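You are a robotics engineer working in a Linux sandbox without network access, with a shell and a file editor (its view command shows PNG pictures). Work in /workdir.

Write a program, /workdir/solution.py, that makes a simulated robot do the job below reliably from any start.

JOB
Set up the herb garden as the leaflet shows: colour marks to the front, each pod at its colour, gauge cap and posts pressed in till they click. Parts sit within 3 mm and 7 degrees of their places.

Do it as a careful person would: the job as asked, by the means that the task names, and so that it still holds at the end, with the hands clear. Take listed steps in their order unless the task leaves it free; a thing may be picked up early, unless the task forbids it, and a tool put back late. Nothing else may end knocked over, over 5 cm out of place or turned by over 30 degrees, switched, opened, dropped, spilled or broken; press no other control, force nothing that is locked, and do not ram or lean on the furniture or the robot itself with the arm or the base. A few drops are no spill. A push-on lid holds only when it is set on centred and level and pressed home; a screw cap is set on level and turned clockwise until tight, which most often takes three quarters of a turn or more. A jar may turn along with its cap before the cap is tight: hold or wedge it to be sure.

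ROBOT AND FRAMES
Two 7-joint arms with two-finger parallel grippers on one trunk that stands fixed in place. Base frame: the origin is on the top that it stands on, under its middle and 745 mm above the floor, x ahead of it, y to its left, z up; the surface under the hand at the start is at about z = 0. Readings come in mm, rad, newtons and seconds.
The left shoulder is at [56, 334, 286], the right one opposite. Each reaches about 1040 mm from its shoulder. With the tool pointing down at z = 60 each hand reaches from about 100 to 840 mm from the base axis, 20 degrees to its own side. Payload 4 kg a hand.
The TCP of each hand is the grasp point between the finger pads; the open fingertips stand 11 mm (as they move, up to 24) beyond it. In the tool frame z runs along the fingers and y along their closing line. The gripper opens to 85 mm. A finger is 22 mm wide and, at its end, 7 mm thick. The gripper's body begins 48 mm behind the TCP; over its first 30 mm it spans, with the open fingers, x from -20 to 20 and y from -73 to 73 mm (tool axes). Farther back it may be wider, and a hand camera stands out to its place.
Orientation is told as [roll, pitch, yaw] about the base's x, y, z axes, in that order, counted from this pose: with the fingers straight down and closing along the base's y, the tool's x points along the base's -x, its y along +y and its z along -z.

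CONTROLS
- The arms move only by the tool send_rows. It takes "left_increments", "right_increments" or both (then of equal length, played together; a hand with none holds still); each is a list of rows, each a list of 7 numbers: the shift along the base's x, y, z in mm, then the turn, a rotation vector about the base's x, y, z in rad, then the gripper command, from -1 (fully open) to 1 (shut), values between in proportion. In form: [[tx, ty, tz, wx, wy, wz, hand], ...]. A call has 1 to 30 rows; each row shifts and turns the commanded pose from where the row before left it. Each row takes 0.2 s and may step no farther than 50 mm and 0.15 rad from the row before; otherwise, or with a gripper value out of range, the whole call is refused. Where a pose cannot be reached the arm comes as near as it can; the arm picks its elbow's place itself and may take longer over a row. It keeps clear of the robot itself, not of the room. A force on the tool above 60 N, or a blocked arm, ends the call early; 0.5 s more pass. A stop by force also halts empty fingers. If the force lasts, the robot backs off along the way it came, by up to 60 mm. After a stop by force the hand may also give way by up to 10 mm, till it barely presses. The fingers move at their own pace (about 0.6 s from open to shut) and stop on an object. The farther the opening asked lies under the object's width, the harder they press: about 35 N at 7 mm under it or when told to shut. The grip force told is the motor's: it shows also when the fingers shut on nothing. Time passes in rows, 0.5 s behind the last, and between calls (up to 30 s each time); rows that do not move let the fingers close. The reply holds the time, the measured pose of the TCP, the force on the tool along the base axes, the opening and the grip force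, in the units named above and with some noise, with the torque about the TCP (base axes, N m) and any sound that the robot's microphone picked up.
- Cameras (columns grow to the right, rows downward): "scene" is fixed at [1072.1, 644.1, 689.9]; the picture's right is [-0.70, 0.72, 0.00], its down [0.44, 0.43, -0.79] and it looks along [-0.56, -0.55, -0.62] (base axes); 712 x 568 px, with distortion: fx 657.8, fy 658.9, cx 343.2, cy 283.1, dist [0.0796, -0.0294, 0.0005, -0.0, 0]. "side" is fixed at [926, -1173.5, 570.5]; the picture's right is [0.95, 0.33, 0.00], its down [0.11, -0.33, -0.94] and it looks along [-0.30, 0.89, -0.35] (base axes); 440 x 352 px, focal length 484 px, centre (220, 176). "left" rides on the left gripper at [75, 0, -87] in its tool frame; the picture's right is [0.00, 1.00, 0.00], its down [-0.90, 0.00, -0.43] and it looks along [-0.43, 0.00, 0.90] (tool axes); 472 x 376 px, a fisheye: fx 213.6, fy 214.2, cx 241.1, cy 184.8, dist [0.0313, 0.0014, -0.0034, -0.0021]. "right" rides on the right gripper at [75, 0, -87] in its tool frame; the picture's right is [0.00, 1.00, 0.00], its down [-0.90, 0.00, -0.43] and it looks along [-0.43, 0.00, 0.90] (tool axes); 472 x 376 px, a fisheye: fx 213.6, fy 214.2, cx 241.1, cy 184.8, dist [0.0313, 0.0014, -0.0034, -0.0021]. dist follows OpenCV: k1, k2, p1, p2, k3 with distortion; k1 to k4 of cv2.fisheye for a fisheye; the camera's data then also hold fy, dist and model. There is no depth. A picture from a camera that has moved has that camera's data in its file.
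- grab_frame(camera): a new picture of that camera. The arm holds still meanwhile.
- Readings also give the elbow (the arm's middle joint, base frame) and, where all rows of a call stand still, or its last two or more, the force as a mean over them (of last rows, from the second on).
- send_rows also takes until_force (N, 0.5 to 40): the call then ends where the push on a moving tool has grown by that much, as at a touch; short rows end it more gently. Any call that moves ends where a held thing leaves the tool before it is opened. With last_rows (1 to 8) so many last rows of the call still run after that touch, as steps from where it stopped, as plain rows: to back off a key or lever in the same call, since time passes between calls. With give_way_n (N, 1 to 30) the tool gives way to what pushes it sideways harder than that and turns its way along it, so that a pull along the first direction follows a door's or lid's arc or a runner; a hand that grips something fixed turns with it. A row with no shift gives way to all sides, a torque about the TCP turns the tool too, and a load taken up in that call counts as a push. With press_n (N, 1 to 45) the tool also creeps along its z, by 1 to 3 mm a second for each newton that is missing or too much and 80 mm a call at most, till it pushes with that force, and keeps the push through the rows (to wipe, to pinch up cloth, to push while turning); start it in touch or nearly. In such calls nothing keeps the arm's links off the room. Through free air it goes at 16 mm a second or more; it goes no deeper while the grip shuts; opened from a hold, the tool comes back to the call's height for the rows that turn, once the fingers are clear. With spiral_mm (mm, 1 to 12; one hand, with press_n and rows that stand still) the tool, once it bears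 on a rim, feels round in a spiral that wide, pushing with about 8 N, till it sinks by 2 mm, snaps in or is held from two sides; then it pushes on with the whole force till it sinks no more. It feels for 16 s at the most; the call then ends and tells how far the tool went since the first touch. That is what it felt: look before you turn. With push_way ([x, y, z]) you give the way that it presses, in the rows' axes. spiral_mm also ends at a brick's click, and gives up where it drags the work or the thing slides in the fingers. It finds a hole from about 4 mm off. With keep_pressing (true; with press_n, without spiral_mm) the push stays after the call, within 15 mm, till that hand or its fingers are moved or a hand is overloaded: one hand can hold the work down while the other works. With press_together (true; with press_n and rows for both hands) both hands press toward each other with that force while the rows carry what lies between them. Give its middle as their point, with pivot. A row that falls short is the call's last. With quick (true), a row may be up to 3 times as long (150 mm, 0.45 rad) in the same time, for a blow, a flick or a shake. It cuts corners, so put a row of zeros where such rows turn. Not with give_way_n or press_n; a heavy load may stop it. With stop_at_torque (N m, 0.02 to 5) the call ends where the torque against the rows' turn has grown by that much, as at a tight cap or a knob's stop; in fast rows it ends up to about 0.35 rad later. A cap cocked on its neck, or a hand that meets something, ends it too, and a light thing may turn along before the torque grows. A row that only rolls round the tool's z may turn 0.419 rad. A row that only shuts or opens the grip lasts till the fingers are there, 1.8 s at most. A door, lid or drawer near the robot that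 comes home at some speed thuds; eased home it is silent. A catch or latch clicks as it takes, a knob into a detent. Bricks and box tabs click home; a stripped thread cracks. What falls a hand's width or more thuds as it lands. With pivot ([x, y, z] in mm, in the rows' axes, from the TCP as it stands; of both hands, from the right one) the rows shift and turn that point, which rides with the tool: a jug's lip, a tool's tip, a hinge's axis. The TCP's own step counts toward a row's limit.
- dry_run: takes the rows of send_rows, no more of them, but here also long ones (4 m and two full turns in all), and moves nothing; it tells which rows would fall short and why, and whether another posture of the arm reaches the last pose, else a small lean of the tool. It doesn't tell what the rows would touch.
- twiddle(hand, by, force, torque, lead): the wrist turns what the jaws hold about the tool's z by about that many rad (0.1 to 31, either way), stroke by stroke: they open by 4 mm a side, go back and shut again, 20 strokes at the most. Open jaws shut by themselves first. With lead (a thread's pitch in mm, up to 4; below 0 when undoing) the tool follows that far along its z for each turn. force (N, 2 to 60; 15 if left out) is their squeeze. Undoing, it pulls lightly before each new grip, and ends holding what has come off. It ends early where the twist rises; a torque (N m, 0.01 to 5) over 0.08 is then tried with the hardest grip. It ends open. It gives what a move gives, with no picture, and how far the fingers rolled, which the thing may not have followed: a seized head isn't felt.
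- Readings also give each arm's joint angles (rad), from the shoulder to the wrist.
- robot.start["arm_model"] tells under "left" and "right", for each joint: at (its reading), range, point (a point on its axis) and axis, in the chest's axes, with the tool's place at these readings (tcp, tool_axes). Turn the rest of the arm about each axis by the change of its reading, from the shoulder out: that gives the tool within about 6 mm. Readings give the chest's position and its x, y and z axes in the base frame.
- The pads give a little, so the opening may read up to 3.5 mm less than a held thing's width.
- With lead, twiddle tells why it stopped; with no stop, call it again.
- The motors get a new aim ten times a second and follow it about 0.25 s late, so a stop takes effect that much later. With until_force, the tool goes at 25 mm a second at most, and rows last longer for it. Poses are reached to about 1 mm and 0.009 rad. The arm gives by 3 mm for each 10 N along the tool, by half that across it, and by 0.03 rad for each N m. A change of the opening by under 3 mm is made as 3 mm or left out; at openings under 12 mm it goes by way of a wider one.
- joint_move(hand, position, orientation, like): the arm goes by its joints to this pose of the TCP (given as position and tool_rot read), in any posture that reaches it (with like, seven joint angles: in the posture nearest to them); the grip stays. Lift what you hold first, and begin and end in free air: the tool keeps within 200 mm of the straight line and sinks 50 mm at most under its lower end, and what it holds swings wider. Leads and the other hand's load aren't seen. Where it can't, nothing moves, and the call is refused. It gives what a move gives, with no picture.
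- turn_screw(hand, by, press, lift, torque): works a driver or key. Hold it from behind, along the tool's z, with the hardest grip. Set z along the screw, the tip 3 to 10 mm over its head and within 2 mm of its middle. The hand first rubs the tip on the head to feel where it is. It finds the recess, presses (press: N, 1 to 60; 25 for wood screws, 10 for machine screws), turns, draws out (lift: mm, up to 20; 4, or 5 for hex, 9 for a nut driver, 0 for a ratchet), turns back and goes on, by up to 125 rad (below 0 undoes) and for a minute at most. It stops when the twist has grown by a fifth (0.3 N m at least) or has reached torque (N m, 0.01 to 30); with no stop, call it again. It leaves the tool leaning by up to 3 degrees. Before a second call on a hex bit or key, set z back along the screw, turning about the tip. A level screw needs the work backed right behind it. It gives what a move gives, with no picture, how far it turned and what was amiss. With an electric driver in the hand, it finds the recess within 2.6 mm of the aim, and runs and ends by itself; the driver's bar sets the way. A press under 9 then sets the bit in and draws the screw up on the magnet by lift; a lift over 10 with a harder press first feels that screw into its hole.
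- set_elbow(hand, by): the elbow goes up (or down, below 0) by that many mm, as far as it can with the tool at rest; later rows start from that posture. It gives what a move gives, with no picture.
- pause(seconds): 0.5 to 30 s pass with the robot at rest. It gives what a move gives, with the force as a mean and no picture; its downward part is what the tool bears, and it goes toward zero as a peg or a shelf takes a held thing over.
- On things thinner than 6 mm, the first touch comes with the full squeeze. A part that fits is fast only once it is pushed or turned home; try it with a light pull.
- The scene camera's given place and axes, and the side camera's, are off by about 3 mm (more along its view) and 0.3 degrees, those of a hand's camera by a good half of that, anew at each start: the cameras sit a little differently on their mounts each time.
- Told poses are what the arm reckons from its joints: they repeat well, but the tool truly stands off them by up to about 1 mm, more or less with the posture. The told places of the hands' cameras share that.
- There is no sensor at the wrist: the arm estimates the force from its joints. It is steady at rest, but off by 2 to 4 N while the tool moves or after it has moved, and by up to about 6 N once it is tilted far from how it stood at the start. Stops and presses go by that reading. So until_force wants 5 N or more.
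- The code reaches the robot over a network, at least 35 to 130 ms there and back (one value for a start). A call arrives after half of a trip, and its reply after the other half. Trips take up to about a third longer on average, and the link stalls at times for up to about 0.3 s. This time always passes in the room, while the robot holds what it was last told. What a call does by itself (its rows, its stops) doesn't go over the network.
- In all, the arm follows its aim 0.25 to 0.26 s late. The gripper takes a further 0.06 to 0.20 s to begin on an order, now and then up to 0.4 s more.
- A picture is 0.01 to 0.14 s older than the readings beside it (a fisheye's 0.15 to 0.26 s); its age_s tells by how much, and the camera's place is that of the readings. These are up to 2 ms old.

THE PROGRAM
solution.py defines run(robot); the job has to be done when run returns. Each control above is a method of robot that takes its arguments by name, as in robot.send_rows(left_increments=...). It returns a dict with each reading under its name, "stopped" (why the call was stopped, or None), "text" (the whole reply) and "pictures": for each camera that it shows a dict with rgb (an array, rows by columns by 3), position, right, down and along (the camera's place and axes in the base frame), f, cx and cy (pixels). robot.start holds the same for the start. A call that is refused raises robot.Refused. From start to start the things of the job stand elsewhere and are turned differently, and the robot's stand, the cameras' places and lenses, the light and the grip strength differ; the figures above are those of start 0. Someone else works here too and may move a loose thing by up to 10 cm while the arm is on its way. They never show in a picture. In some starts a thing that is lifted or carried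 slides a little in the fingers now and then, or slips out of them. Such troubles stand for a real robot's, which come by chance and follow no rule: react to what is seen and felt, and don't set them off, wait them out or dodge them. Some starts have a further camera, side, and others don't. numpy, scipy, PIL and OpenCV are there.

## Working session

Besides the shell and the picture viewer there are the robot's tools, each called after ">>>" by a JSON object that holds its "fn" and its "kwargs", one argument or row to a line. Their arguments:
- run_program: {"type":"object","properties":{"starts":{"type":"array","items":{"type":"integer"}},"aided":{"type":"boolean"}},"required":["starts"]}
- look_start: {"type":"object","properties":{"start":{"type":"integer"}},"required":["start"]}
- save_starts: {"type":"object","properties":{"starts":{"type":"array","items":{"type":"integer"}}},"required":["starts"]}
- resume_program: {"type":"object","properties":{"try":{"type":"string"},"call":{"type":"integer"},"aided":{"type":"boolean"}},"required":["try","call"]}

Start 0 reads:
time_s: 0.0
left_position: [451.2, 302.7, 365.8]
left_tool_rot: [0.0, -0.002, 0.0]
left_wrist_force: [0.0, 0.0, 0.0]
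left_moment: [0.0, 0.0, 0.0]
left_opening: 85.2
left_grip_force: 0.0
left_joint angles: [-0.796, 0.508, -1.424, 1.433, 0.503, 1.62, 2.562]
left_elbow: [191.0, 480.0, 657.0]
right_position: [456.1, -65.2, 364.4]
right_tool_rot: [0.002, 0.0, -0.002]
right_wrist_force: [0.0, 0.0, 0.0]
right_moment: [0.0, 0.0, 0.0]
right_opening: 85.2
right_grip_force: 0.0
right_joint angles: [0.428, 0.41, -0.262, 1.171, 0.101, 1.571, 2.471]
right_elbow: [212.9, -265.9, 672.1]
chest position: [0.1, -0.0, 286.0]
chest axes: [[1.0, 0.0, 0.0], [0.0, 1.0, 0.0], [0.0, 0.0, 1.0]]
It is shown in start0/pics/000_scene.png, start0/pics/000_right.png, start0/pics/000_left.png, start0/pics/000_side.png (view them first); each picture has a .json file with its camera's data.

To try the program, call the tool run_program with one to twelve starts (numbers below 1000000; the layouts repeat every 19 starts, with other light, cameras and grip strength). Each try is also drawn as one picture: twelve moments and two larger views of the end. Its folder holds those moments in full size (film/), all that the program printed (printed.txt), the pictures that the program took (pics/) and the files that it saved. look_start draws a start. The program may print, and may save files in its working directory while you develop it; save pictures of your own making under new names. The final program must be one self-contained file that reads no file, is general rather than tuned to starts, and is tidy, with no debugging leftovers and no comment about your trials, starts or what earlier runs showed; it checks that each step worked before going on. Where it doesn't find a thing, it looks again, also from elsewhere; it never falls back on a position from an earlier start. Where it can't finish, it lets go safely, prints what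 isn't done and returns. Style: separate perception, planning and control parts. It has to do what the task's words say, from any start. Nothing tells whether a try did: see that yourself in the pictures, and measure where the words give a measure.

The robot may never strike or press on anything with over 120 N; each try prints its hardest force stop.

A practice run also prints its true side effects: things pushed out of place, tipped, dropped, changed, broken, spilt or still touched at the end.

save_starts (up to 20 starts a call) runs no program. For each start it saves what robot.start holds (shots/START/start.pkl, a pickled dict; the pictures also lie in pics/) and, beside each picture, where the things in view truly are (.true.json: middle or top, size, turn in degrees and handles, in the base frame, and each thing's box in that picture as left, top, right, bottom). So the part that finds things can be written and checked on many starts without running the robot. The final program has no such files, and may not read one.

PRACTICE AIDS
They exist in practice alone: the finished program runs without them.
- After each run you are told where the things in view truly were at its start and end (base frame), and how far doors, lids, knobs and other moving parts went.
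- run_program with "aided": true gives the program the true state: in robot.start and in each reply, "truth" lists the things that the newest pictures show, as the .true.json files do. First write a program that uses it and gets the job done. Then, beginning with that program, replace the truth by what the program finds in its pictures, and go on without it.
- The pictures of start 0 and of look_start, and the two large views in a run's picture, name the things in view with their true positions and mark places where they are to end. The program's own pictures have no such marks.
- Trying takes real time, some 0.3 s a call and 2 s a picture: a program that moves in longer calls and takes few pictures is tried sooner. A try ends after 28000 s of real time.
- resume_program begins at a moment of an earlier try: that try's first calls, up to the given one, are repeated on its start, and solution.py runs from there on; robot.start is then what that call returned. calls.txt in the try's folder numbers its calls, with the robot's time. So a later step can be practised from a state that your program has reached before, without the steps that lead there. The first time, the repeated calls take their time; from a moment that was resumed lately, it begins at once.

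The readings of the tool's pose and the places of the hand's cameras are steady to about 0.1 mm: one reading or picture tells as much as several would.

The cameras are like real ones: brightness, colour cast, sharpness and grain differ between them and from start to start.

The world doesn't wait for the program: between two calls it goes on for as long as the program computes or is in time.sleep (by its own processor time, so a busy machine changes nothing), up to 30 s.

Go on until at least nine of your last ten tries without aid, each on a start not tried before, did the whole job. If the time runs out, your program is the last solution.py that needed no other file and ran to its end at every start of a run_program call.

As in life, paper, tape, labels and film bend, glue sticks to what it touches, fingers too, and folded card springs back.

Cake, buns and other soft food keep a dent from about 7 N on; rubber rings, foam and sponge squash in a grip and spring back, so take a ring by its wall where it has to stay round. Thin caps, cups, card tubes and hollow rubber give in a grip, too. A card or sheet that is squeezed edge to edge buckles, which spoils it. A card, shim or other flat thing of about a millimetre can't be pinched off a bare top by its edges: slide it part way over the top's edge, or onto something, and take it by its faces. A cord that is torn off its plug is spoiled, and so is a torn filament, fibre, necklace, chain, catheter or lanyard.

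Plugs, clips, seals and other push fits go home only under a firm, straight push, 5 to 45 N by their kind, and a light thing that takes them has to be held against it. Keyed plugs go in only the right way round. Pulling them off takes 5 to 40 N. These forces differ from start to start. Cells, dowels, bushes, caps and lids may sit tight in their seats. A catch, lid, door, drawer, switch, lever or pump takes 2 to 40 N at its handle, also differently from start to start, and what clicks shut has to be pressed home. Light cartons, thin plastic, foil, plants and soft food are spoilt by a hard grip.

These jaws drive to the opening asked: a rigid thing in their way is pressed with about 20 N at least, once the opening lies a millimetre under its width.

```bash
cd /workdir; ls -laR . | head -60; cat start0/pics/*.json; nproc; free -g; python3 -c "import cv2, scipy, numpy, sys; print(cv2.__version__, scipy.__version__, numpy.__version__, sys.version)"
```

```text
.:
total 16
drwxr-xr-x  4 agent agent 4096 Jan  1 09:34 .
drwxr-xr-x 22 root  root  4096 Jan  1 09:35 ..
drwxr-xr-x  2 agent agent 4096 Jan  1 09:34 pics
drwxr-xr-x  3 agent agent 4096 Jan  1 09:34 start0

./pics:
total 8
drwxr-xr-x 2 agent agent 4096 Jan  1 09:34 .
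drwxr-xr-x 4 agent agent 4096 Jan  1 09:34 ..

./start0:
total 12
drwxr-xr-x 3 agent agent 4096 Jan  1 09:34 .
drwxr-xr-x 4 agent agent 4096 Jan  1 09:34 ..
drwxr-xr-x 2 agent agent 4096 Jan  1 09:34 pics

./start0/pics:
total 1380
drwxr-xr-x 2 agent agent   4096 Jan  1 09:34 .
drwxr-xr-x 3 agent agent   4096 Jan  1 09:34 ..
-rw-r--r-- 1 agent agent    271 Jan  1  1970 000_left.json
-rw-r--r-- 1 agent agent 289939 Jan  1  1970 000_left.png
-rw-r--r-- 1 agent agent    269 Jan  1  1970 000_right.json
-rw-r--r-- 1 agent agent 257133 Jan  1  1970 000_right.png
-rw-r--r-- 1 agent agent    272 Jan  1  1970 000_scene.json
-rw-r--r-- 1 agent agent 586539 Jan  1  1970 000_scene.png
-rw-r--r-- 1 agent agent    196 Jan  1  1970 000_side.json
-rw-r--r-- 1 agent agent 248164 Jan  1  1970 000_side.png
{"position": [376.0, 302.8, 452.9], "right": [0.0008, 1.0, -0.0004], "down": [0.9022, -0.0006, 0.4312], "along": [0.4312, -0.0007, -0.9022], "f": 213.6, "cx": 241.1, "cy": 184.8, "fy": 214.2, "dist": [0.0313, 0.0014, -0.0034, -0.0021], "model": "fisheye", "age_s": 0.168}{"position": [381.4, -65.7, 452.3], "right": [0.0022, 1.0, 0.0019], "down": [0.9024, -0.0028, 0.4311], "along": [0.4311, 0.0008, -0.9024], "f": 213.6, "cx": 241.1, "cy": 184.8, "fy": 214.2, "dist": [0.0313, 0.0014, -0.0034, -0.0021], "model": "fisheye", "age_s": 0.211}{"position": [1072.1, 644.1, 689.9], "right": [-0.6988, 0.7153, 0.0], "down": [0.4403, 0.4302, -0.7881], "along": [-0.5637, -0.5508, -0.6155], "f": 657.8, "cx": 343.2, "cy": 283.1, "fy": 658.9, "dist": [0.0796, -0.0294, 0.0005, -0.0, 0], "model": "radial", "age_s": 0.072}{"position": [926.0, -1173.5, 570.5], "right": [0.9456, 0.3252, 0.0], "down": [0.1133, -0.3295, -0.9373], "along": [-0.3048, 0.8864, -0.3485], "f": 483.6, "cx": 220.0, "cy": 176.0, "age_s":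 0.068}2
               total        used        free      shared  buff/cache   available
Mem:               3           0           3           0           0           3
Swap:              0           0           0
4.12.0 1.16.1 2.3.5 3.13.15 (main, Aug  5 2026, 12:25:43) [GCC 15.3.0]
```

View /workdir/start0/pics/000_scene.png

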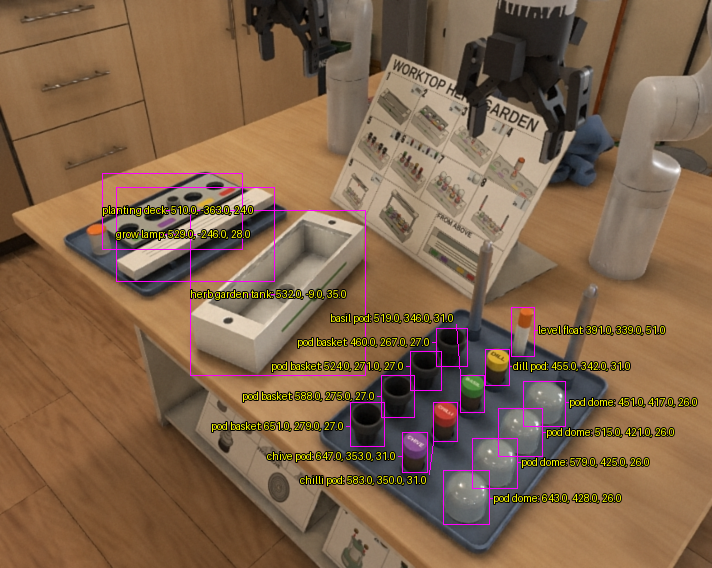

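View /workdir/start0/pics/000_right.png

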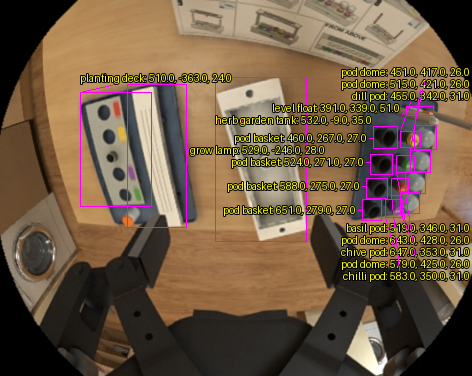

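View /workdir/start0/pics/000_left.png

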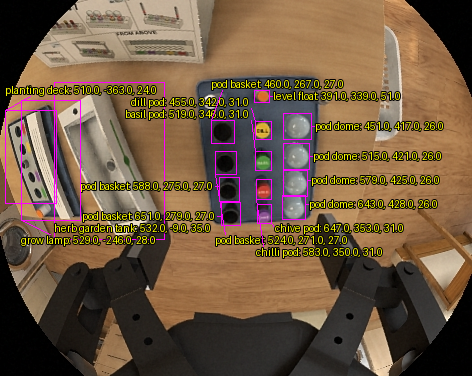

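View /workdir/start0/pics/000_side.png

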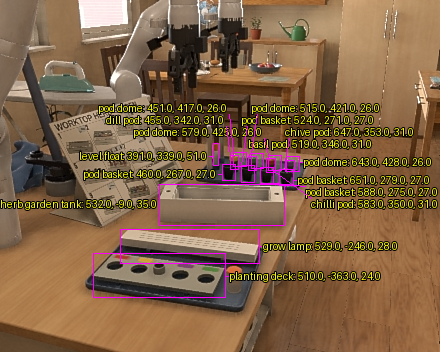

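>>> {"fn": "save_starts", "kwargs": {
  "starts": [0,1,2,3,4,5,6,7,8,9,10,11,12,13,14,15,16,17,18]
}}

```text
shots/0: start.pkl, pics/000_scene.true.json, pics/000_right.true.json, pics/000_left.true.json, pics/000_side.true.json
shots/1: start.pkl, pics/000_scene.true.json, pics/000_right.true.json, pics/000_left.true.json, pics/000_side.true.json
shots/2: start.pkl, pics/000_scene.true.json, pics/000_right.true.json, pics/000_left.true.json, pics/000_side.true.json
shots/3: start.pkl, pics/000_scene.true.json, pics/000_right.true.json, pics/000_left.true.json, pics/000_side.true.json
shots/4: start.pkl, pics/000_scene.true.json, pics/000_right.true.json, pics/000_left.true.json, pics/000_side.true.json
shots/5: start.pkl, pics/000_scene.true.json, pics/000_right.true.json, pics/000_left.true.json, pics/000_side.true.json
shots/6: start.pkl, pics/000_scene.true.json, pics/000_right.true.json, pics/000_left.true.json, pics/000_side.true.json
shots/7: start.pkl, pics/000_scene.true.json, pics/000_right.true.json, pics/000_left.true.json, pics/000_side.true.json
shots/8: start.pkl, pics/000_scene.true.json, pics/000_right.true.json, pics/000_left.true.json, pics/000_side.true.json
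shots/9: start.pkl, pics/000_scene.true.json, pics/000_right.true.json, pics/000_left.true.json, pics/000_side.true.json
shots/10: start.pkl, pics/000_scene.true.json, pics/000_right.true.json, pics/000_left.true.json, pics/000_side.true.json
shots/11: start.pkl, pics/000_scene.true.json, pics/000_right.true.json, pics/000_left.true.json, pics/000_side.true.json
shots/12: start.pkl, pics/000_scene.true.json, pics/000_right.true.json, pics/000_left.true.json, pics/000_side.true.json
shots/13: start.pkl, pics/000_scene.true.json, pics/000_right.true.json, pics/000_left.true.json, pics/000_side.true.json
shots/14: start.pkl, pics/000_scene.true.json, pics/000_right.true.json, pics/000_left.true.json, pics/000_side.true.json
shots/15: start.pkl, pics/000_scene.true.json, pics/000_right.true.json, pics/000_left.true.json, pics/000_side.true.json
shots/16: start.pkl, pics/000_scene.true.json, pics/000_right.true.json, pics/000_left.true.json, pics/000_side.true.json
shots/17: start.pkl, pics/000_scene.true.json, pics/000_right.true.json, pics/000_left.true.json, pics/000_side.true.json
shots/18: start.pkl, pics/000_scene.true.json, pics/000_right.true.json, pics/000_left.true.json, pics/000_side.true.json
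```

```bash
cd /workdir; ls -R shots/0 shots/1; cat shots/0/pics/000_scene.true.json; echo; cat shots/0/pics/000_right.true.json; python3 -c "
import pickle
s=pickle.load(open('shots/0/start.pkl','rb'))
for k,v in s.items():
    if k=='pictures':
        for c,p in v.items(): print(c,{a:(b if a!='rgb' else b.shape) for a,b in p.items()})
    else: print(k,repr(v))
"
```

```text
shots/0:
pics
start.pkl

shots/0/pics:
000_left.json
000_left.png
000_left.true.json
000_right.json
000_right.png
000_right.true.json
000_scene.json
000_scene.png
000_scene.true.json
000_side.json
000_side.png
000_side.true.json

shots/1:
pics
start.pkl

shots/1/pics:
000_left.json
000_left.png
000_left.true.json
000_right.json
000_right.png
000_right.true.json
000_scene.json
000_scene.png
000_scene.true.json
000_side.json
000_side.png
000_side.true.json
{"time_s": 0.0, "things": [{"name": "herb garden tank", "centre": [532.0, -9.0, 35.0], "size": [330.0, 112.0, 70.0], "yaw": -165.0, "tilt": 0, "foot_top_z": [0.0, 70.0], "box": [190, 210, 365, 375]}, {"name": "planting deck", "centre": [510.0, -363.0, 24.0], "size": [263.0, 99.0, 24.0], "yaw": -176.0, "tilt": 0, "foot_top_z": [12.0, 36.0], "box": [102, 173, 242, 249]}, {"name": "level float", "centre": [391.0, 339.0, 51.0], "size": [18.0, 18.0, 94.0], "yaw": 93.0, "tilt": 0, "foot_top_z": [4.0, 98.0], "box": [511, 307, 534, 356]}, {"name": "pod basket", "centre": [651.0, 279.0, 27.0], "size": [43.0, 43.0, 45.0], "yaw": 93.0, "tilt": 0, "foot_top_z": [4.0, 49.0], "box": [350, 402, 384, 446]}, {"name": "basil pod", "centre": [519.0, 346.0, 31.0], "size": [29.0, 29.0, 54.0], "yaw": 93.0, "tilt": 0, "foot_top_z": [4.0, 58.0], "box": [460, 375, 484, 412]}, {"name": "pod dome", "centre": [643.0, 428.0, 26.0], "size": [49.0, 49.0, 44.0], "yaw": 93.0, "tilt":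 0, "foot_top_z": [4.0, 48.0], "box": [443, 470, 489, 524]}, {"name": "pod basket", "centre": [588.0, 275.0, 27.0], "size": [43.0, 43.0, 45.0], "yaw": 93.0, "tilt": 0, "foot_top_z": [4.0, 49.0], "box": [381, 375, 414, 417]}, {"name": "chive pod", "centre": [647.0, 353.0, 31.0], "size": [29.0, 29.0, 54.0], "yaw": 93.0, "tilt": 0, "foot_top_z": [4.0, 58.0], "box": [402, 432, 427, 472]}, {"name": "pod dome", "centre": [579.0, 425.0, 26.0], "size": [49.0, 49.0, 44.0], "yaw": 93.0, "tilt": 0, "foot_top_z": [4.0, 48.0], "box": [472, 438, 517, 488]}, {"name": "pod basket", "centre": [524.0, 271.0, 27.0], "size": [43.0, 43.0, 45.0], "yaw": 93.0, "tilt": 0, "foot_top_z": [4.0, 49.0], "box": [410, 351, 441, 390]}, {"name": "dill pod", "centre": [455.0, 342.0, 31.0], "size": [29.0, 29.0, 54.0], "yaw": 93.0, "tilt": 0, "foot_top_z": [4.0, 58.0], "box": [485, 349, 509, 385]}, {"name": "pod dome", "centre": [515.0, 421.0, 26.0], "size": [49.0, 49.0, 44.0], "yaw": 93.0, "tilt": 0, "foot_top_z": [4.0, 48.0], "box": [498, 408, 542, 456]}, {"name": "pod basket", "centre": [460.0, 267.0, 27.0], "size": [43.0, 43.0, 45.0], "yaw": 93.0, "tilt": 0, "foot_top_z": [4.0, 49.0], "box": [436, 328, 467, 366]}, {"name": "chilli pod", "centre": [583.0, 350.0, 31.0], "size": [29.0, 29.0, 54.0], "yaw": 93.0, "tilt": 0, "foot_top_z": [4.0, 58.0], "box": [433, 402, 457, 441]}, {"name": "pod dome", "centre": [451.0, 417.0, 26.0], "size": [49.0, 49.0, 44.0], "yaw": 93.0, "tilt": 0, "foot_top_z": [4.0, 48.0], "box": [523, 381, 565, 426]}, {"name": "grow lamp", "centre": [529.0, -246.0, 28.0], "size": [324.0, 48.0, 20.0], "yaw": -176.0, "tilt": 0, "foot_top_z": [18.0, 38.0], "box": [116, 187, 274, 281]}]}
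{"time_s": 0.0, "things": [{"name": "herb garden tank", "centre": [532.0, -9.0, 35.0], "size": [330.0, 112.0, 70.0], "yaw": -165.0, "tilt": 0, "foot_top_z": [0.0, 70.0], "box": [215, 77, 306, 241]}, {"name": "planting deck", "centre": [510.0, -363.0, 24.0], "size": [263.0, 99.0, 24.0], "yaw": -176.0, "tilt": 0, "foot_top_z": [12.0, 36.0], "box": [80, 92, 151, 206]}, {"name": "level float", "centre": [391.0, 339.0, 51.0], "size": [18.0, 18.0, 94.0], "yaw": 93.0, "tilt": 0, "foot_top_z": [4.0, 98.0], "box": [406, 106, 433, 115]}, {"name": "pod basket", "centre": [651.0, 279.0, 27.0], "size": [43.0, 43.0, 45.0], "yaw": 93.0, "tilt": 0, "foot_top_z": [4.0, 49.0], "box": [362, 199, 381, 220]}, {"name": "basil pod", "centre": [519.0, 346.0, 31.0], "size": [29.0, 29.0, 54.0], "yaw": 93.0, "tilt": 0, "foot_top_z": [4.0, 58.0], "box": [396, 155, 414, 172]}, {"name": "pod dome", "centre": [643.0, 428.0, 26.0], "size": [49.0, 49.0, 44.0], "yaw": 93.0, "tilt": 0, "foot_top_z": [4.0, 48.0], "box": [400, 192, 419, 213]}, {"name": "pod basket", "centre": [588.0, 275.0, 27.0], "size": [43.0, 43.0, 45.0], "yaw": 93.0, "tilt": 0, "foot_top_z": [4.0, 49.0], "box": [366, 178, 387, 198]}, {"name": "chive pod", "centre": [647.0, 353.0, 31.0], "size": [29.0, 29.0, 54.0], "yaw": 93.0, "tilt": 0, "foot_top_z": [4.0, 58.0], "box": [385, 199, 402, 217]}, {"name": "pod dome", "centre": [579.0, 425.0, 26.0], "size": [49.0, 49.0, 44.0], "yaw": 93.0, "tilt": 0, "foot_top_z": [4.0, 48.0], "box": [405, 171, 425, 193]}, {"name": "pod basket", "centre": [524.0, 271.0, 27.0], "size": [43.0, 43.0, 45.0], "yaw": 93.0, "tilt": 0, "foot_top_z": [4.0, 49.0], "box": [370, 154, 392, 174]}, {"name": "dill pod", "centre": [455.0, 342.0, 31.0], "size": [29.0, 29.0, 54.0], "yaw": 93.0, "tilt": 0, "foot_top_z": [4.0,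 58.0], "box": [400, 131, 420, 147]}, {"name": "pod dome", "centre": [515.0, 421.0, 26.0], "size": [49.0, 49.0, 44.0], "yaw": 93.0, "tilt": 0, "foot_top_z": [4.0, 48.0], "box": [410, 150, 430, 172]}, {"name": "pod basket", "centre": [460.0, 267.0, 27.0], "size": [43.0, 43.0, 45.0], "yaw": 93.0, "tilt": 0, "foot_top_z": [4.0, 49.0], "box": [373, 126, 397, 148]}, {"name": "chilli pod", "centre": [583.0, 350.0, 31.0], "size": [29.0, 29.0, 54.0], "yaw": 93.0, "tilt": 0, "foot_top_z": [4.0, 58.0], "box": [391, 178, 408, 195]}, {"name": "pod dome", "centre": [451.0, 417.0, 26.0], "size": [49.0, 49.0, 44.0], "yaw": 93.0, "tilt": 0, "foot_top_z": [4.0, 48.0], "box": [414, 125, 436, 149]}, {"name": "grow lamp", "centre": [529.0, -246.0, 28.0], "size": [324.0, 48.0, 20.0], "yaw": -176.0, "tilt": 0, "foot_top_z": [18.0, 38.0], "box": [127, 84, 186, 227]}]}stopped None
text 'time_s: 0.0\nleft_position: [451.2, 302.7, 365.8]\nleft_tool_rot: [0.0, -0.002, 0.0]\nleft_wrist_force: [0.0, 0.0, 0.0]\nleft_moment: [0.0, 0.0, 0.0]\nleft_opening: 85.2\nleft_grip_force: 0.0\nleft_joint angles: [-0.796, 0.508, -1.424, 1.433, 0.503, 1.62, 2.562]\nleft_elbow: [191.0, 480.0, 657.0]\nright_position: [456.1, -65.2, 364.4]\nright_tool_rot: [0.002, 0.0, -0.002]\nright_wrist_force: [0.0, 0.0, 0.0]\nright_moment: [0.0, 0.0, 0.0]\nright_opening: 85.2\nright_grip_force: 0.0\nright_joint angles: [0.428, 0.41, -0.262, 1.171, 0.101, 1.571, 2.471]\nright_elbow: [212.9, -265.9, 672.1]\nchest position: [0.1, -0.0, 286.0]\nchest axes: [[1.0, 0.0, 0.0], [0.0, 1.0, 0.0], [0.0, 0.0, 1.0]]'
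time_s 0.0
left_position [451.2, 302.7, 365.8]
left_tool_rot [0.0, -0.002, 0.0]
left_wrist_force [0.0, 0.0, 0.0]
left_moment [0.0, 0.0, 0.0]
left_opening 85.2
left_grip_force 0.0
left_joint angles [-0.796, 0.508, -1.424, 1.433, 0.503, 1.62, 2.562]
left_elbow [191.0, 480.0, 657.0]
right_position [456.1, -65.2, 364.4]
right_tool_rot [0.002, 0.0, -0.002]
right_wrist_force [0.0, 0.0, 0.0]
right_moment [0.0, 0.0, 0.0]
right_opening 85.2
right_grip_force 0.0
right_joint angles [0.428, 0.41, -0.262, 1.171, 0.101, 1.571, 2.471]
right_elbow [212.9, -265.9, 672.1]
chest position [0.1, -0.0, 286.0]
chest axes [[1.0, 0.0, 0.0], [0.0, 1.0, 0.0], [0.0, 0.0, 1.0]]
scene {'position': array([1072.1,  644.1,  689.9]), 'right': array([-0.6988,  0.7153,  0.    ]), 'down': array([ 0.4403,  0.4302, -0.7881]), 'along': array([-0.5637, -0.5508, -0.6155]), 'f': 657.8, 'cx': 343.2, 'cy': 283.1, 'fy': 658.9, 'dist': array([ 0.0796, -0.0294,  0.0005, -0.    ,  0.    ]), 'model': 'radial', 'age_s': 0.072, 'rgb': (568, 712, 3)}
right {'position': array([381.4, -65.7, 452.3]), 'right': array([0.0022, 1.    , 0.0019]), 'down': array([ 0.9024, -0.0028,  0.4311]), 'along': array([ 4.311e-01,  8.000e-04, -9.024e-01]), 'f': 213.6, 'cx': 241.1, 'cy': 184.8, 'fy': 214.2, 'dist': array([ 0.0313,  0.0014, -0.0034, -0.0021]), 'model': 'fisheye', 'age_s': 0.211, 'rgb': (376, 472, 3)}
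left {'position': array([376. , 302.8, 452.9]), 'right': array([ 8.e-04,  1.e+00, -4.e-04]), 'down': array([ 9.022e-01, -6.000e-04,  4.312e-01]), 'along': array([ 4.312e-01, -7.000e-04, -9.022e-01]), 'f': 213.6, 'cx': 241.1, 'cy': 184.8, 'fy': 214.2, 'dist': array([ 0.0313,  0.0014, -0.0034, -0.0021]), 'model': 'fisheye', 'age_s': 0.168, 'rgb': (376, 472, 3)}
side {'position': array([  926. , -1173.5,   570.5]), 'right': array([0.9456, 0.3252, 0.    ]), 'down': array([ 0.1133, -0.3295, -0.9373]), 'along': array([-0.3048,  0.8864, -0.3485]), 'f': 483.6, 'cx': 220.0, 'cy': 176.0, 'age_s': 0.068, 'rgb': (352, 440, 3)}
arm_model {'left': {'at': [-0.79587, 0.50719, -1.42349, 1.43309, 0.50231, 1.61897, 2.56232], 'range': [[-3.05433, 3.05433], [-2.19911, 2.19911], [-3.05433, 3.05433], [0.03491, 2.53073], [-3.05433, 3.05433], [-2.04204, 2.04204], [-3.05433, 3.05433]], 'point': [[60.0, 330.0, -128.3], [56.2, 333.8, 0.0], [123.1, 411.2, 183.9], [191.4, 479.6, 370.9], [362.4, 361.0, 384.3], [450.8, 302.9, 389.5], [450.9, 302.7, 222.0]], 'axis': [[0.0, 0.0, -1.0], [-0.7145, 0.6997, 0.0], [0.3398, 0.347, 0.8741], [0.5001, 0.7205, -0.4804], [0.8356, -0.5471, 0.0494], [0.5478, 0.8366, 0.0006], [0.0013, -0.0002, -1.0]], 'slides': [False, False, False, False, False, False, False], 'tcp': [451.1, 302.7, 80.0], 'tool_axes': [[-1.0, 0.0004, -0.0013], [0.0004, 1.0, -0.0002], [0.0013, -0.0002, -1.0]]}, 'right': {'at': [0.42813, 0.40963, -0.26128, 1.17129, 0.10175, 1.57115, 2.47104], 'range': [[-3.05433, 3.05433], [-2.19911, 2.19911], [-3.05433, 3.05433], [0.03491, 2.53073], [-3.05433, 3.05433], [-2.04204, 2.04204], [-3.05433, 3.05433]], 'point': [[60.0, -330.0, -128.3], [62.2, -334.9, 0.0], [141.1, -305.9, 193.0], [213.4, -266.1, 386.6], [373.0, -132.0, 387.8], [456.1, -66.2, 388.0], [456.1,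 -65.7, 220.6]], 'axis': [[0.0, 0.0, 1.0], [-0.4152, 0.9097, 0.0], [-0.3623, -0.1654, -0.9173], [-0.6167, 0.7804, 0.1029], [-0.7847, -0.6198, -0.0023], [-0.6198, 0.7847, 0.0013], [-0.0008, -0.0022, 1.0]], 'slides': [False, False, False, False, False, False, False], 'tcp': [456.2, -65.3, 78.5], 'tool_axes': [[-1.0, 0.0021, -0.0008], [0.0021, 1.0, 0.0022], [0.0008, 0.0022, -1.0]]}}
```

```bash
cd /workdir; mkdir -p tmp; python3 -c "
import pickle,cv2,numpy as np,json
ims=[]
for i in range(19):
    s=pickle.load(open(f'shots/{i}/start.pkl','rb'))
    p=s['pictures']
    print(i,{c:(v['rgb'].shape[:2],round(v['f']),v.get('model')) for c,v in p.items()},p['scene']['position'],s['left_position'],s['right_position'],s['left_tool_rot'],s['right_tool_rot'])
    ims.append(cv2.resize(p['scene']['rgb'][...,::-1],(712,568)))
ims.append(ims[0]*0)
for k in range(5):
    cv2.imwrite(f'tmp/m{k}.png',np.vstack([np.hstack(ims[4*k:4*k+2]),np.hstack(ims[4*k+2:4*k+4])]))
s=pickle.load(open('shots/0/start.pkl','rb'))
im=s['pictures']['scene']['rgb'][...,::-1]
cv2.imwrite('tmp/leaf.png',cv2.resize(im[40:320,320:600],None,fx=4,fy=4,interpolation=cv2.INTER_CUBIC))
for i in range(19):
    d={}
    for c in ['scene','left','right','side']:
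        try: t=json.load(open(f'shots/{i}/pics/000_{c}.true.json'))
        except: continue
        for o in t['things']: d[(o['name'],tuple(o['centre']))]=o
    print('---',i)
    for k in sorted(d): print('  ',k[0],k[1],d[k]['size'],d[k]['yaw'],d[k]['foot_top_z']) if ('pod b' not in k[0] and 'dome' not in k[0]) else None
"
```

```text
0 {'scene': ((568, 712), 658, 'radial'), 'right': ((376, 472), 214, 'fisheye'), 'left': ((376, 472), 214, 'fisheye'), 'side': ((352, 440), 484, None)} [1072.1  644.1  689.9] [451.2, 302.7, 365.8] [456.1, -65.2, 364.4] [0.0, -0.002, 0.0] [0.002, 0.0, -0.002]
1 {'scene': ((568, 712), 770, 'radial'), 'right': ((376, 472), 214, 'fisheye'), 'left': ((376, 472), 214, 'fisheye'), 'side': ((352, 440), 382, None)} [1173.3  924.3  837.4] [454.6, 297.7, 346.8] [443.2, -123.5, 325.1] [0.0, -0.002, 0.0] [0.0, 0.0, 0.0]
2 {'scene': ((568, 712), 602, 'radial'), 'right': ((376, 472), 214, 'fisheye'), 'left': ((376, 472), 214, 'fisheye'), 'side': ((352, 440), 484, None)} [ 997.1 -723.6  785.6] [404.2, 219.3, 317.5] [424.9, -175.6, 367.2] [0.0, -0.001, 0.0] [0.0, 0.0, 0.0]
3 {'scene': ((568, 712), 770, 'radial'), 'right': ((376, 472), 214, 'fisheye'), 'left': ((376, 472), 214, 'fisheye'), 'side': ((352, 440), 450, None)} [  998.2 -1006.7   913.7] [357.4, 288.9, 364.8] [453.2, -77.8, 320.2] [0.0, 0.0, 0.0] [0.0, -0.002, 0.0]
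4 {'scene': ((568, 712), 770, 'radial'), 'right': ((376, 472), 214, 'fisheye'), 'left': ((376, 472), 214, 'fisheye'), 'side': ((352, 440), 484, None)} [1185.9  852.2 1015.5] [499.6, 361.6, 280.8] [366.6, -85.1, 359.8] [0.002, -0.002, -0.006] [0.002, 0.0, -0.002]
5 {'scene': ((568, 712), 577, 'radial'), 'right': ((376, 472), 214, 'fisheye'), 'left': ((376, 472), 214, 'fisheye'), 'side': ((352, 440), 455, None)} [1033.8 -478.9  907.2] [510.1, 364.3, 300.9] [454.5, -69.8, 271.7] [0.0, 0.0, 0.0] [0.0, 0.0, 0.0]
6 {'scene': ((568, 712), 574, 'radial'), 'right': ((376, 472), 214, 'fisheye'), 'left': ((376, 472), 214, 'fisheye'), 'side': ((352, 440), 453, None)} [ 883.  -630.   878.4] [448.2, 308.2, 343.9] [454.0, -75.1, 344.9] [0.0, -0.002, 0.0] [0.002, -0.002, 0.0]
7 {'scene': ((568, 712), 614, 'radial'), 'right': ((376, 472), 214, 'fisheye'), 'left': ((376, 472), 214, 'fisheye'), 'side': ((352, 440), 484, None)} [977.9 643.8 877. ] [480.6, 473.7, 331.3] [374.8, -28.9, 282.5] [0.0, 0.002, 0.0] [0.002, 0.002, 0.0]
8 {'scene': ((568, 712), 631, 'radial'), 'right': ((376, 472), 214, 'fisheye'), 'left': ((376, 472), 214, 'fisheye'), 'side': ((352, 440), 442, None)} [1018.5 -650.2  675.6] [434.8, 324.1, 320.7] [457.5, -46.3, 361.8] [0.0, 0.0, 0.001] [0.002, 0.0, 0.0]
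9 {'scene': ((568, 712), 547, 'radial'), 'right': ((376, 472), 214, 'fisheye'), 'left': ((376, 472), 214, 'fisheye'), 'side': ((352, 440), 421, None)} [ 788.2 -547.3  827.2] [422.8, 462.9, 272.5] [376.2, -5.1, 372.7] [0.0, 0.0, 0.0] [0.0, 0.0, 0.002]
10 {'scene': ((568, 712), 632, 'radial'), 'right': ((376, 472), 214, 'fisheye'), 'left': ((376, 472), 214, 'fisheye'), 'side': ((352, 440), 438, None)} [890.7 761.9 740.4] [501.3, 355.9, 322.3] [456.0, -55.3, 279.1] [0.0, 0.0, 0.0] [0.004, 0.002, 0.002]
11 {'scene': ((568, 712), 576, 'radial'), 'right': ((376, 472), 214, 'fisheye'), 'left': ((376, 472), 214, 'fisheye'), 'side': ((352, 440), 416, None)} [764.3 522.7 982.7] [391.9, 240.5, 355.9] [455.5, -55.2, 280.2] [0.0, 0.0, 0.0] [0.0, 0.0, 0.0]
12 {'scene': ((568, 712), 608, 'radial'), 'right': ((376, 472), 214, 'fisheye'), 'left': ((376, 472), 214, 'fisheye'), 'side': ((352, 440), 472, None)} [1019.9 -710.9  708.1] [464.7, 282.6, 367.3] [372.0, -57.4, 317.4] [0.0, -0.002, 0.001] [0.0, 0.0, 0.0]
13 {'scene': ((568, 712), 618, 'radial'), 'right': ((376, 472), 214, 'fisheye'), 'left': ((376, 472), 214, 'fisheye'), 'side': ((352, 440), 421, None)} [765.  625.  804.1] [432.6, 155.3, 339.2] [427.6, -169.2, 329.1] [0.002, 0.001, 0.0] [0.002, -0.001, -0.002]
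14 {'scene': ((568, 712), 607, 'radial'), 'right': ((376, 472), 214, 'fisheye'), 'left': ((376, 472), 214, 'fisheye'), 'side': ((352, 440), 425, None)} [ 851.8 -735.1  784.3] [449.4, 305.4, 293.0] [439.9, -136.9, 342.0] [0.0, 0.0, 0.0] [0.003, -0.002, 0.0]
15 {'scene': ((568, 712), 587, 'radial'), 'right': ((376, 472), 214, 'fisheye'), 'left': ((376, 472), 214, 'fisheye'), 'side': ((352, 440), 464, None)} [ 925.2 -509.1  936. ] [391.1, 241.5, 335.8] [365.2, -91.3, 360.2] [0.0, 0.0, 0.0] [0.0, 0.0, 0.0]
16 {'scene': ((568, 712), 770, 'radial'), 'right': ((376, 472), 214, 'fisheye'), 'left': ((376, 472), 214, 'fisheye'), 'side': ((352, 440), 452, None)} [1340.3   35.9 1046.5] [455.6, -66.0, 374.5] [499.7, -571.8, 280.5] [0.0, -0.002, 0.002] [0.0, -0.002, -0.002]
17 {'scene': ((568, 712), 581, 'radial'), 'right': ((376, 472), 214, 'fisheye'), 'left': ((376, 472), 214, 'fisheye'), 'side': ((352, 440), 460, None)} [947.7 559.4 910.7] [463.4, 284.8, 374.2] [371.5, -57.8, 328.4] [-0.002, -0.002, 0.002] [0.0, 0.002, 0.0]
18 {'scene': ((568, 712), 770, 'radial'), 'right': ((376, 472), 214, 'fisheye'), 'left': ((376, 472), 214, 'fisheye'), 'side': ((352, 440), 357, None)} [1008.2  988.2  962.1] [466.7, 278.1, 350.4] [364.8, -91.9, 368.6] [0.002, -0.002, 0.0] [0.0, 0.0, 0.0]
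--- 0
   basil pod (519.0, 346.0, 31.0) [29.0, 29.0, 54.0] 93.0 [4.0, 58.0]
   chilli pod (583.0, 350.0, 31.0) [29.0, 29.0, 54.0] 93.0 [4.0, 58.0]
   chive pod (647.0, 353.0, 31.0) [29.0, 29.0, 54.0] 93.0 [4.0, 58.0]
   dill pod (455.0, 342.0, 31.0) [29.0, 29.0, 54.0] 93.0 [4.0, 58.0]
   grow lamp (529.0, -246.0, 28.0) [324.0, 48.0, 20.0] -176.0 [18.0, 38.0]
   herb garden tank (532.0, -9.0, 35.0) [330.0, 112.0, 70.0] -165.0 [0.0, 70.0]
   level float (391.0, 339.0, 51.0) [18.0, 18.0, 94.0] 93.0 [4.0, 98.0]
   planting deck (510.0, -363.0, 24.0) [263.0, 99.0, 24.0] -176.0 [12.0, 36.0]
--- 1
   basil pod (463.0, 301.0, 31.0) [29.0, 29.0, 54.0] 91.0 [4.0, 58.0]
   chilli pod (527.0, 302.0, 31.0) [29.0, 29.0, 54.0] 91.0 [4.0, 58.0]
   chive pod (591.0, 303.0, 31.0) [29.0, 29.0, 54.0] 91.0 [4.0, 58.0]
   dill pod (399.0, 300.0, 31.0) [29.0, 29.0, 54.0] 91.0 [4.0, 58.0]
   grow lamp (440.0, -331.0, 28.0) [324.0, 48.0, 20.0] -176.0 [18.0, 38.0]
   herb garden tank (461.0, -50.0, 35.0) [330.0, 112.0, 70.0] 66.0 [0.0, 70.0]
   level float (334.0, 298.0, 51.0) [18.0, 18.0, 94.0] 91.0 [4.0, 98.0]
   planting deck (419.0, -448.0, 24.0) [263.0, 99.0, 24.0] -176.0 [12.0, 36.0]
--- 2
   basil pod (523.0, 251.0, 31.0) [29.0, 29.0, 54.0] 89.0 [4.0, 58.0]
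   chilli pod (587.0, 251.0, 31.0) [29.0, 29.0, 54.0] 89.0 [4.0, 58.0]
   chive pod (651.0, 250.0, 31.0) [29.0, 29.0, 54.0] 89.0 [4.0, 58.0]
   dill pod (459.0, 252.0, 31.0) [29.0, 29.0, 54.0] 89.0 [4.0, 58.0]
   grow lamp (528.0, -365.0, 28.0) [324.0, 48.0, 20.0] 177.0 [18.0, 38.0]
   herb garden tank (525.0, -80.0, 35.0) [330.0, 112.0, 70.0] -89.0 [0.0, 70.0]
   level float (394.0, 253.0, 51.0) [18.0, 18.0, 94.0] 89.0 [4.0, 98.0]
   planting deck (494.0, -478.0, 24.0) [263.0, 99.0, 24.0] 177.0 [12.0, 36.0]
--- 3
   basil pod (531.0, 346.0, 31.0) [29.0, 29.0, 54.0] 88.0 [4.0, 58.0]
   chilli pod (595.0, 344.0, 31.0) [29.0, 29.0, 54.0] 88.0 [4.0, 58.0]
   chive pod (659.0, 342.0, 31.0) [29.0, 29.0, 54.0] 88.0 [4.0, 58.0]
   dill pod (467.0, 347.0, 31.0) [29.0, 29.0, 54.0] 88.0 [4.0, 58.0]
   grow lamp (530.0, -261.0, 28.0) [324.0, 48.0, 20.0] -179.0 [18.0, 38.0]
   herb garden tank (483.0, 21.0, 35.0) [330.0, 112.0, 70.0] -78.0 [0.0, 70.0]
   level float (402.0, 349.0, 51.0) [18.0, 18.0, 94.0] 88.0 [4.0, 98.0]
   planting deck (505.0, -376.0, 24.0) [263.0, 99.0, 24.0] -179.0 [12.0, 36.0]
--- 4
   basil pod (521.0, 358.0, 31.0) [29.0, 29.0, 54.0] 94.0 [4.0, 58.0]
   chilli pod (585.0, 363.0, 31.0) [29.0, 29.0, 54.0] 94.0 [4.0, 58.0]
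   chive pod (648.0, 367.0, 31.0) [29.0, 29.0, 54.0] 94.0 [4.0, 58.0]
   dill pod (457.0, 353.0, 31.0) [29.0, 29.0, 54.0] 94.0 [4.0, 58.0]
   grow lamp (535.0, -217.0, 28.0) [324.0, 48.0, 20.0] 174.0 [18.0, 38.0]
   herb garden tank (517.0, 72.0, 35.0) [330.0, 112.0, 70.0] 23.0 [0.0, 70.0]
   level float (392.0, 349.0, 51.0) [18.0, 18.0, 94.0] 94.0 [4.0, 98.0]
   planting deck (495.0, -329.0, 24.0) [263.0, 99.0, 24.0] 174.0 [12.0, 36.0]
--- 5
   basil pod (517.0, 353.0, 31.0) [29.0, 29.0, 54.0] 92.0 [4.0, 58.0]
   chilli pod (581.0, 355.0, 31.0) [29.0, 29.0, 54.0] 92.0 [4.0, 58.0]
   chive pod (645.0, 358.0, 31.0) [29.0, 29.0, 54.0] 92.0 [4.0, 58.0]
   dill pod (454.0, 350.0, 31.0) [29.0, 29.0, 54.0] 92.0 [4.0, 58.0]
   grow lamp (495.0, -277.0, 28.0) [324.0, 48.0, 20.0] -180.0 [18.0, 38.0]
   herb garden tank (551.0, -6.0, 35.0) [330.0, 112.0, 70.0] 110.0 [0.0, 70.0]
   level float (389.0, 347.0, 51.0) [18.0, 18.0, 94.0] 92.0 [4.0, 98.0]
   planting deck (468.0, -392.0, 24.0) [263.0, 99.0, 24.0] -180.0 [12.0, 36.0]
--- 6
   basil pod (517.0, 345.0, 31.0) [29.0, 29.0, 54.0] 90.0 [4.0, 58.0]
   chilli pod (581.0, 345.0, 31.0) [29.0, 29.0, 54.0] 90.0 [4.0, 58.0]
   chive pod (645.0, 345.0, 31.0) [29.0, 29.0, 54.0] 90.0 [4.0, 58.0]
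   dill pod (453.0, 345.0, 31.0) [29.0, 29.0, 54.0] 90.0 [4.0, 58.0]
   grow lamp (522.0, -253.0, 28.0) [324.0, 48.0, 20.0] 15.0 [18.0, 38.0]
   herb garden tank (499.0, 14.0, 35.0) [330.0, 112.0, 70.0] 129.0 [0.0, 70.0]
   level float (388.0, 345.0, 51.0) [18.0, 18.0, 94.0] 90.0 [4.0, 98.0]
   planting deck (489.0, -395.0, 24.0) [263.0, 99.0, 24.0] -176.0 [12.0, 36.0]
--- 7
   basil pod (514.0, 446.0, 31.0) [29.0, 29.0, 54.0] 89.0 [4.0, 58.0]
   chilli pod (578.0, 445.0, 31.0) [29.0, 29.0, 54.0] 89.0 [4.0, 58.0]
   chive pod (642.0, 444.0, 31.0) [29.0, 29.0, 54.0] 89.0 [4.0, 58.0]
   dill pod (450.0, 447.0, 31.0) [29.0, 29.0, 54.0] 89.0 [4.0, 58.0]
   grow lamp (516.0, -128.0, 28.0) [324.0, 48.0, 20.0] -179.0 [18.0, 38.0]
   herb garden tank (526.0, 151.0, 35.0) [330.0, 112.0, 70.0] 13.0 [0.0, 70.0]
   level float (385.0, 448.0, 51.0) [18.0, 18.0, 94.0] 89.0 [4.0, 98.0]
   planting deck (491.0, -243.0, 24.0) [263.0, 99.0, 24.0] -179.0 [12.0, 36.0]
--- 8
   basil pod (517.0, 388.0, 31.0) [29.0, 29.0, 54.0] 89.0 [4.0, 58.0]
   chilli pod (581.0, 387.0, 31.0) [29.0, 29.0, 54.0] 89.0 [4.0, 58.0]
   chive pod (645.0, 386.0, 31.0) [29.0, 29.0, 54.0] 89.0 [4.0, 58.0]
   dill pod (453.0, 389.0, 31.0) [29.0, 29.0, 54.0] 89.0 [4.0, 58.0]
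   grow lamp (535.0, -202.0, 28.0) [324.0, 48.0, 20.0] 178.0 [18.0, 38.0]
   herb garden tank (560.0, 64.0, 35.0) [330.0, 112.0, 70.0] -83.0 [0.0, 70.0]
   level float (388.0, 389.0, 51.0) [18.0, 18.0, 94.0] 89.0 [4.0, 98.0]
   planting deck (502.0, -315.0, 24.0) [263.0, 99.0, 24.0] 178.0 [12.0, 36.0]
--- 9
   basil pod (522.0, 434.0, 31.0) [29.0, 29.0, 54.0] 87.0 [4.0, 58.0]
   chilli pod (586.0, 431.0, 31.0) [29.0, 29.0, 54.0] 87.0 [4.0, 58.0]
   chive pod (650.0, 428.0, 31.0) [29.0, 29.0, 54.0] 87.0 [4.0, 58.0]
   dill pod (458.0, 438.0, 31.0) [29.0, 29.0, 54.0] 87.0 [4.0, 58.0]
   grow lamp (537.0, -148.0, 28.0) [324.0, 48.0, 20.0] -179.0 [18.0, 38.0]
   herb garden tank (553.0, 65.0, 35.0) [330.0, 112.0, 70.0] 23.0 [0.0, 70.0]
   level float (393.0, 441.0, 51.0) [18.0, 18.0, 94.0] 87.0 [4.0, 98.0]
   planting deck (510.0, -264.0, 24.0) [263.0, 99.0, 24.0] -179.0 [12.0, 36.0]
--- 10
   basil pod (531.0, 361.0, 31.0) [29.0, 29.0, 54.0] 93.0 [4.0, 58.0]
   chilli pod (595.0, 364.0, 31.0) [29.0, 29.0, 54.0] 93.0 [4.0, 58.0]
   chive pod (659.0, 368.0, 31.0) [29.0, 29.0, 54.0] 93.0 [4.0, 58.0]
   dill pod (467.0, 357.0, 31.0) [29.0, 29.0, 54.0] 93.0 [4.0, 58.0]
   grow lamp (520.0, -229.0, 28.0) [324.0, 48.0, 20.0] -174.0 [18.0, 38.0]
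   herb garden tank (529.0, 28.0, 35.0) [330.0, 112.0, 70.0] -7.0 [0.0, 70.0]
   level float (402.0, 353.0, 51.0) [18.0, 18.0, 94.0] 93.0 [4.0, 98.0]
   planting deck (504.0, -347.0, 24.0) [263.0, 99.0, 24.0] -174.0 [12.0, 36.0]
--- 11
   basil pod (521.0, 335.0, 31.0) [29.0, 29.0, 54.0] 93.0 [4.0, 58.0]
   chilli pod (584.0, 338.0, 31.0) [29.0, 29.0, 54.0] 93.0 [4.0, 58.0]
   chive pod (648.0, 342.0, 31.0) [29.0, 29.0, 54.0] 93.0 [4.0, 58.0]
   dill pod (457.0, 331.0, 31.0) [29.0, 29.0, 54.0] 93.0 [4.0, 58.0]
   grow lamp (524.0, -249.0, 28.0) [324.0, 48.0, 20.0] -178.0 [18.0, 38.0]
   herb garden tank (520.0, -17.0, 35.0) [330.0, 112.0, 70.0] -147.0 [0.0, 70.0]
   level float (392.0, 327.0, 51.0) [18.0, 18.0, 94.0] 93.0 [4.0, 98.0]
   planting deck (501.0, -366.0, 24.0) [263.0, 99.0, 24.0] -178.0 [12.0, 36.0]
--- 12
   basil pod (518.0, 331.0, 31.0) [29.0, 29.0, 54.0] 94.0 [4.0, 58.0]
   chilli pod (582.0, 335.0, 31.0) [29.0, 29.0, 54.0] 94.0 [4.0, 58.0]
   chive pod (645.0, 340.0, 31.0) [29.0, 29.0, 54.0] 94.0 [4.0, 58.0]
   dill pod (454.0, 327.0, 31.0) [29.0, 29.0, 54.0] 94.0 [4.0, 58.0]
   grow lamp (500.0, -284.0, 28.0) [324.0, 48.0, 20.0] 178.0 [18.0, 38.0]
   herb garden tank (527.0, -27.0, 35.0) [330.0, 112.0, 70.0] 144.0 [0.0, 70.0]
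   level float (389.0, 323.0, 51.0) [18.0, 18.0, 94.0] 94.0 [4.0, 98.0]
   planting deck (467.0, -398.0, 24.0) [263.0, 99.0, 24.0] 178.0 [12.0, 36.0]
--- 13
   basil pod (517.0, 245.0, 31.0) [29.0, 29.0, 54.0] 90.0 [4.0, 58.0]
   chilli pod (581.0, 245.0, 31.0) [29.0, 29.0, 54.0] 90.0 [4.0, 58.0]
   chive pod (645.0, 245.0, 31.0) [29.0, 29.0, 54.0] 90.0 [4.0, 58.0]
   dill pod (453.0, 245.0, 31.0) [29.0, 29.0, 54.0] 90.0 [4.0, 58.0]
   grow lamp (407.0, -392.0, 28.0) [324.0, 48.0, 20.0] -3.0 [11.0, 44.0]
   herb garden tank (535.0, -106.0, 35.0) [330.0, 112.0, 70.0] 84.0 [0.0, 70.0]
   level float (388.0, 245.0, 51.0) [18.0, 18.0, 94.0] 90.0 [4.0, 98.0]
   planting deck (483.0, -500.0, 24.0) [263.0, 99.0, 24.0] -177.0 [12.0, 36.0]
--- 14
   basil pod (528.0, 333.0, 31.0) [29.0, 29.0, 54.0] 86.0 [4.0, 58.0]
   chilli pod (592.0, 329.0, 31.0) [29.0, 29.0, 54.0] 86.0 [4.0, 58.0]
   chive pod (656.0, 325.0, 31.0) [29.0, 29.0, 54.0] 86.0 [4.0, 58.0]
   dill pod (464.0, 338.0, 31.0) [29.0, 29.0, 54.0] 86.0 [4.0, 58.0]
   grow lamp (512.0, -278.0, 28.0) [324.0, 48.0, 20.0] 179.0 [18.0, 38.0]
   herb garden tank (526.0, -20.0, 35.0) [330.0, 112.0, 70.0] 12.0 [0.0, 70.0]
   level float (400.0, 342.0, 51.0) [18.0, 18.0, 94.0] 86.0 [4.0, 98.0]
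   planting deck (482.0, -393.0, 24.0) [263.0, 99.0, 24.0] 179.0 [12.0, 36.0]
--- 15
   basil pod (522.0, 340.0, 31.0) [29.0, 29.0, 54.0] 91.0 [4.0, 58.0]
   chilli pod (586.0, 341.0, 31.0) [29.0, 29.0, 54.0] 91.0 [4.0, 58.0]
   chive pod (650.0, 341.0, 31.0) [29.0, 29.0, 54.0] 91.0 [4.0, 58.0]
   dill pod (458.0, 339.0, 31.0) [29.0, 29.0, 54.0] 91.0 [4.0, 58.0]
   grow lamp (505.0, -270.0, 28.0) [324.0, 48.0, 20.0] -179.0 [18.0, 38.0]
   herb garden tank (552.0, 26.0, 35.0) [330.0, 112.0, 70.0] 94.0 [0.0, 70.0]
   level float (393.0, 339.0, 51.0) [18.0, 18.0, 94.0] 91.0 [4.0, 98.0]
   planting deck (479.0, -385.0, 24.0) [263.0, 99.0, 24.0] -179.0 [12.0, 36.0]
--- 16
   basil pod (617.0, -113.0, 31.0) [29.0, 29.0, 54.0] 47.0 [4.0, 58.0]
   chilli pod (664.0, -157.0, 31.0) [29.0, 29.0, 54.0] 47.0 [4.0, 58.0]
   chive pod (711.0, -201.0, 31.0) [29.0, 29.0, 54.0] 47.0 [4.0, 58.0]
   dill pod (570.0, -70.0, 31.0) [29.0, 29.0, 54.0] 47.0 [4.0, 58.0]
   grow lamp (190.0, -569.0, 28.0) [324.0, 48.0, 20.0] 134.0 [18.0, 38.0]
   herb garden tank (370.0, -380.0, 35.0) [330.0, 112.0, 70.0] 135.0 [0.0, 70.0]
   level float (523.0, -25.0, 51.0) [18.0, 18.0, 94.0] 47.0 [4.0, 98.0]
   planting deck (88.0, -629.0, 24.0) [263.0, 99.0, 24.0] 134.0 [12.0, 36.0]
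--- 17
   basil pod (522.0, 341.0, 31.0) [29.0, 29.0, 54.0] 96.0 [4.0, 58.0]
   chilli pod (585.0, 347.0, 31.0) [29.0, 29.0, 54.0] 96.0 [4.0, 58.0]
   chive pod (649.0, 354.0, 31.0) [29.0, 29.0, 54.0] 96.0 [4.0, 58.0]
   dill pod (458.0, 335.0, 31.0) [29.0, 29.0, 54.0] 96.0 [4.0, 58.0]
   grow lamp (536.0, -247.0, 28.0) [324.0, 48.0, 20.0] 5.0 [18.0, 38.0]
   herb garden tank (493.0, -17.0, 35.0) [330.0, 112.0, 70.0] 49.0 [0.0, 70.0]
   level float (393.0, 329.0, 51.0) [18.0, 18.0, 94.0] 96.0 [4.0, 98.0]
   planting deck (481.0, -386.0, 24.0) [263.0, 99.0, 24.0] 178.0 [12.0, 36.0]
--- 18
   basil pod (526.0, 339.0, 31.0) [29.0, 29.0, 54.0] 85.0 [4.0, 58.0]
   chilli pod (589.0, 333.0, 31.0) [29.0, 29.0, 54.0] 85.0 [4.0, 58.0]
   chive pod (653.0, 328.0, 31.0) [29.0, 29.0, 54.0] 85.0 [4.0, 58.0]
   dill pod (462.0, 344.0, 31.0) [29.0, 29.0, 54.0] 85.0 [4.0, 58.0]
   grow lamp (521.0, -223.0, 28.0) [324.0, 48.0, 20.0] 178.0 [18.0, 38.0]
   herb garden tank (524.0, -35.0, 35.0) [330.0, 112.0, 70.0] -161.0 [0.0, 70.0]
   level float (397.0, 350.0, 51.0) [18.0, 18.0, 94.0] 85.0 [4.0, 98.0]
   planting deck (488.0, -337.0, 24.0) [263.0, 99.0, 24.0] 178.0 [12.0, 36.0]
```

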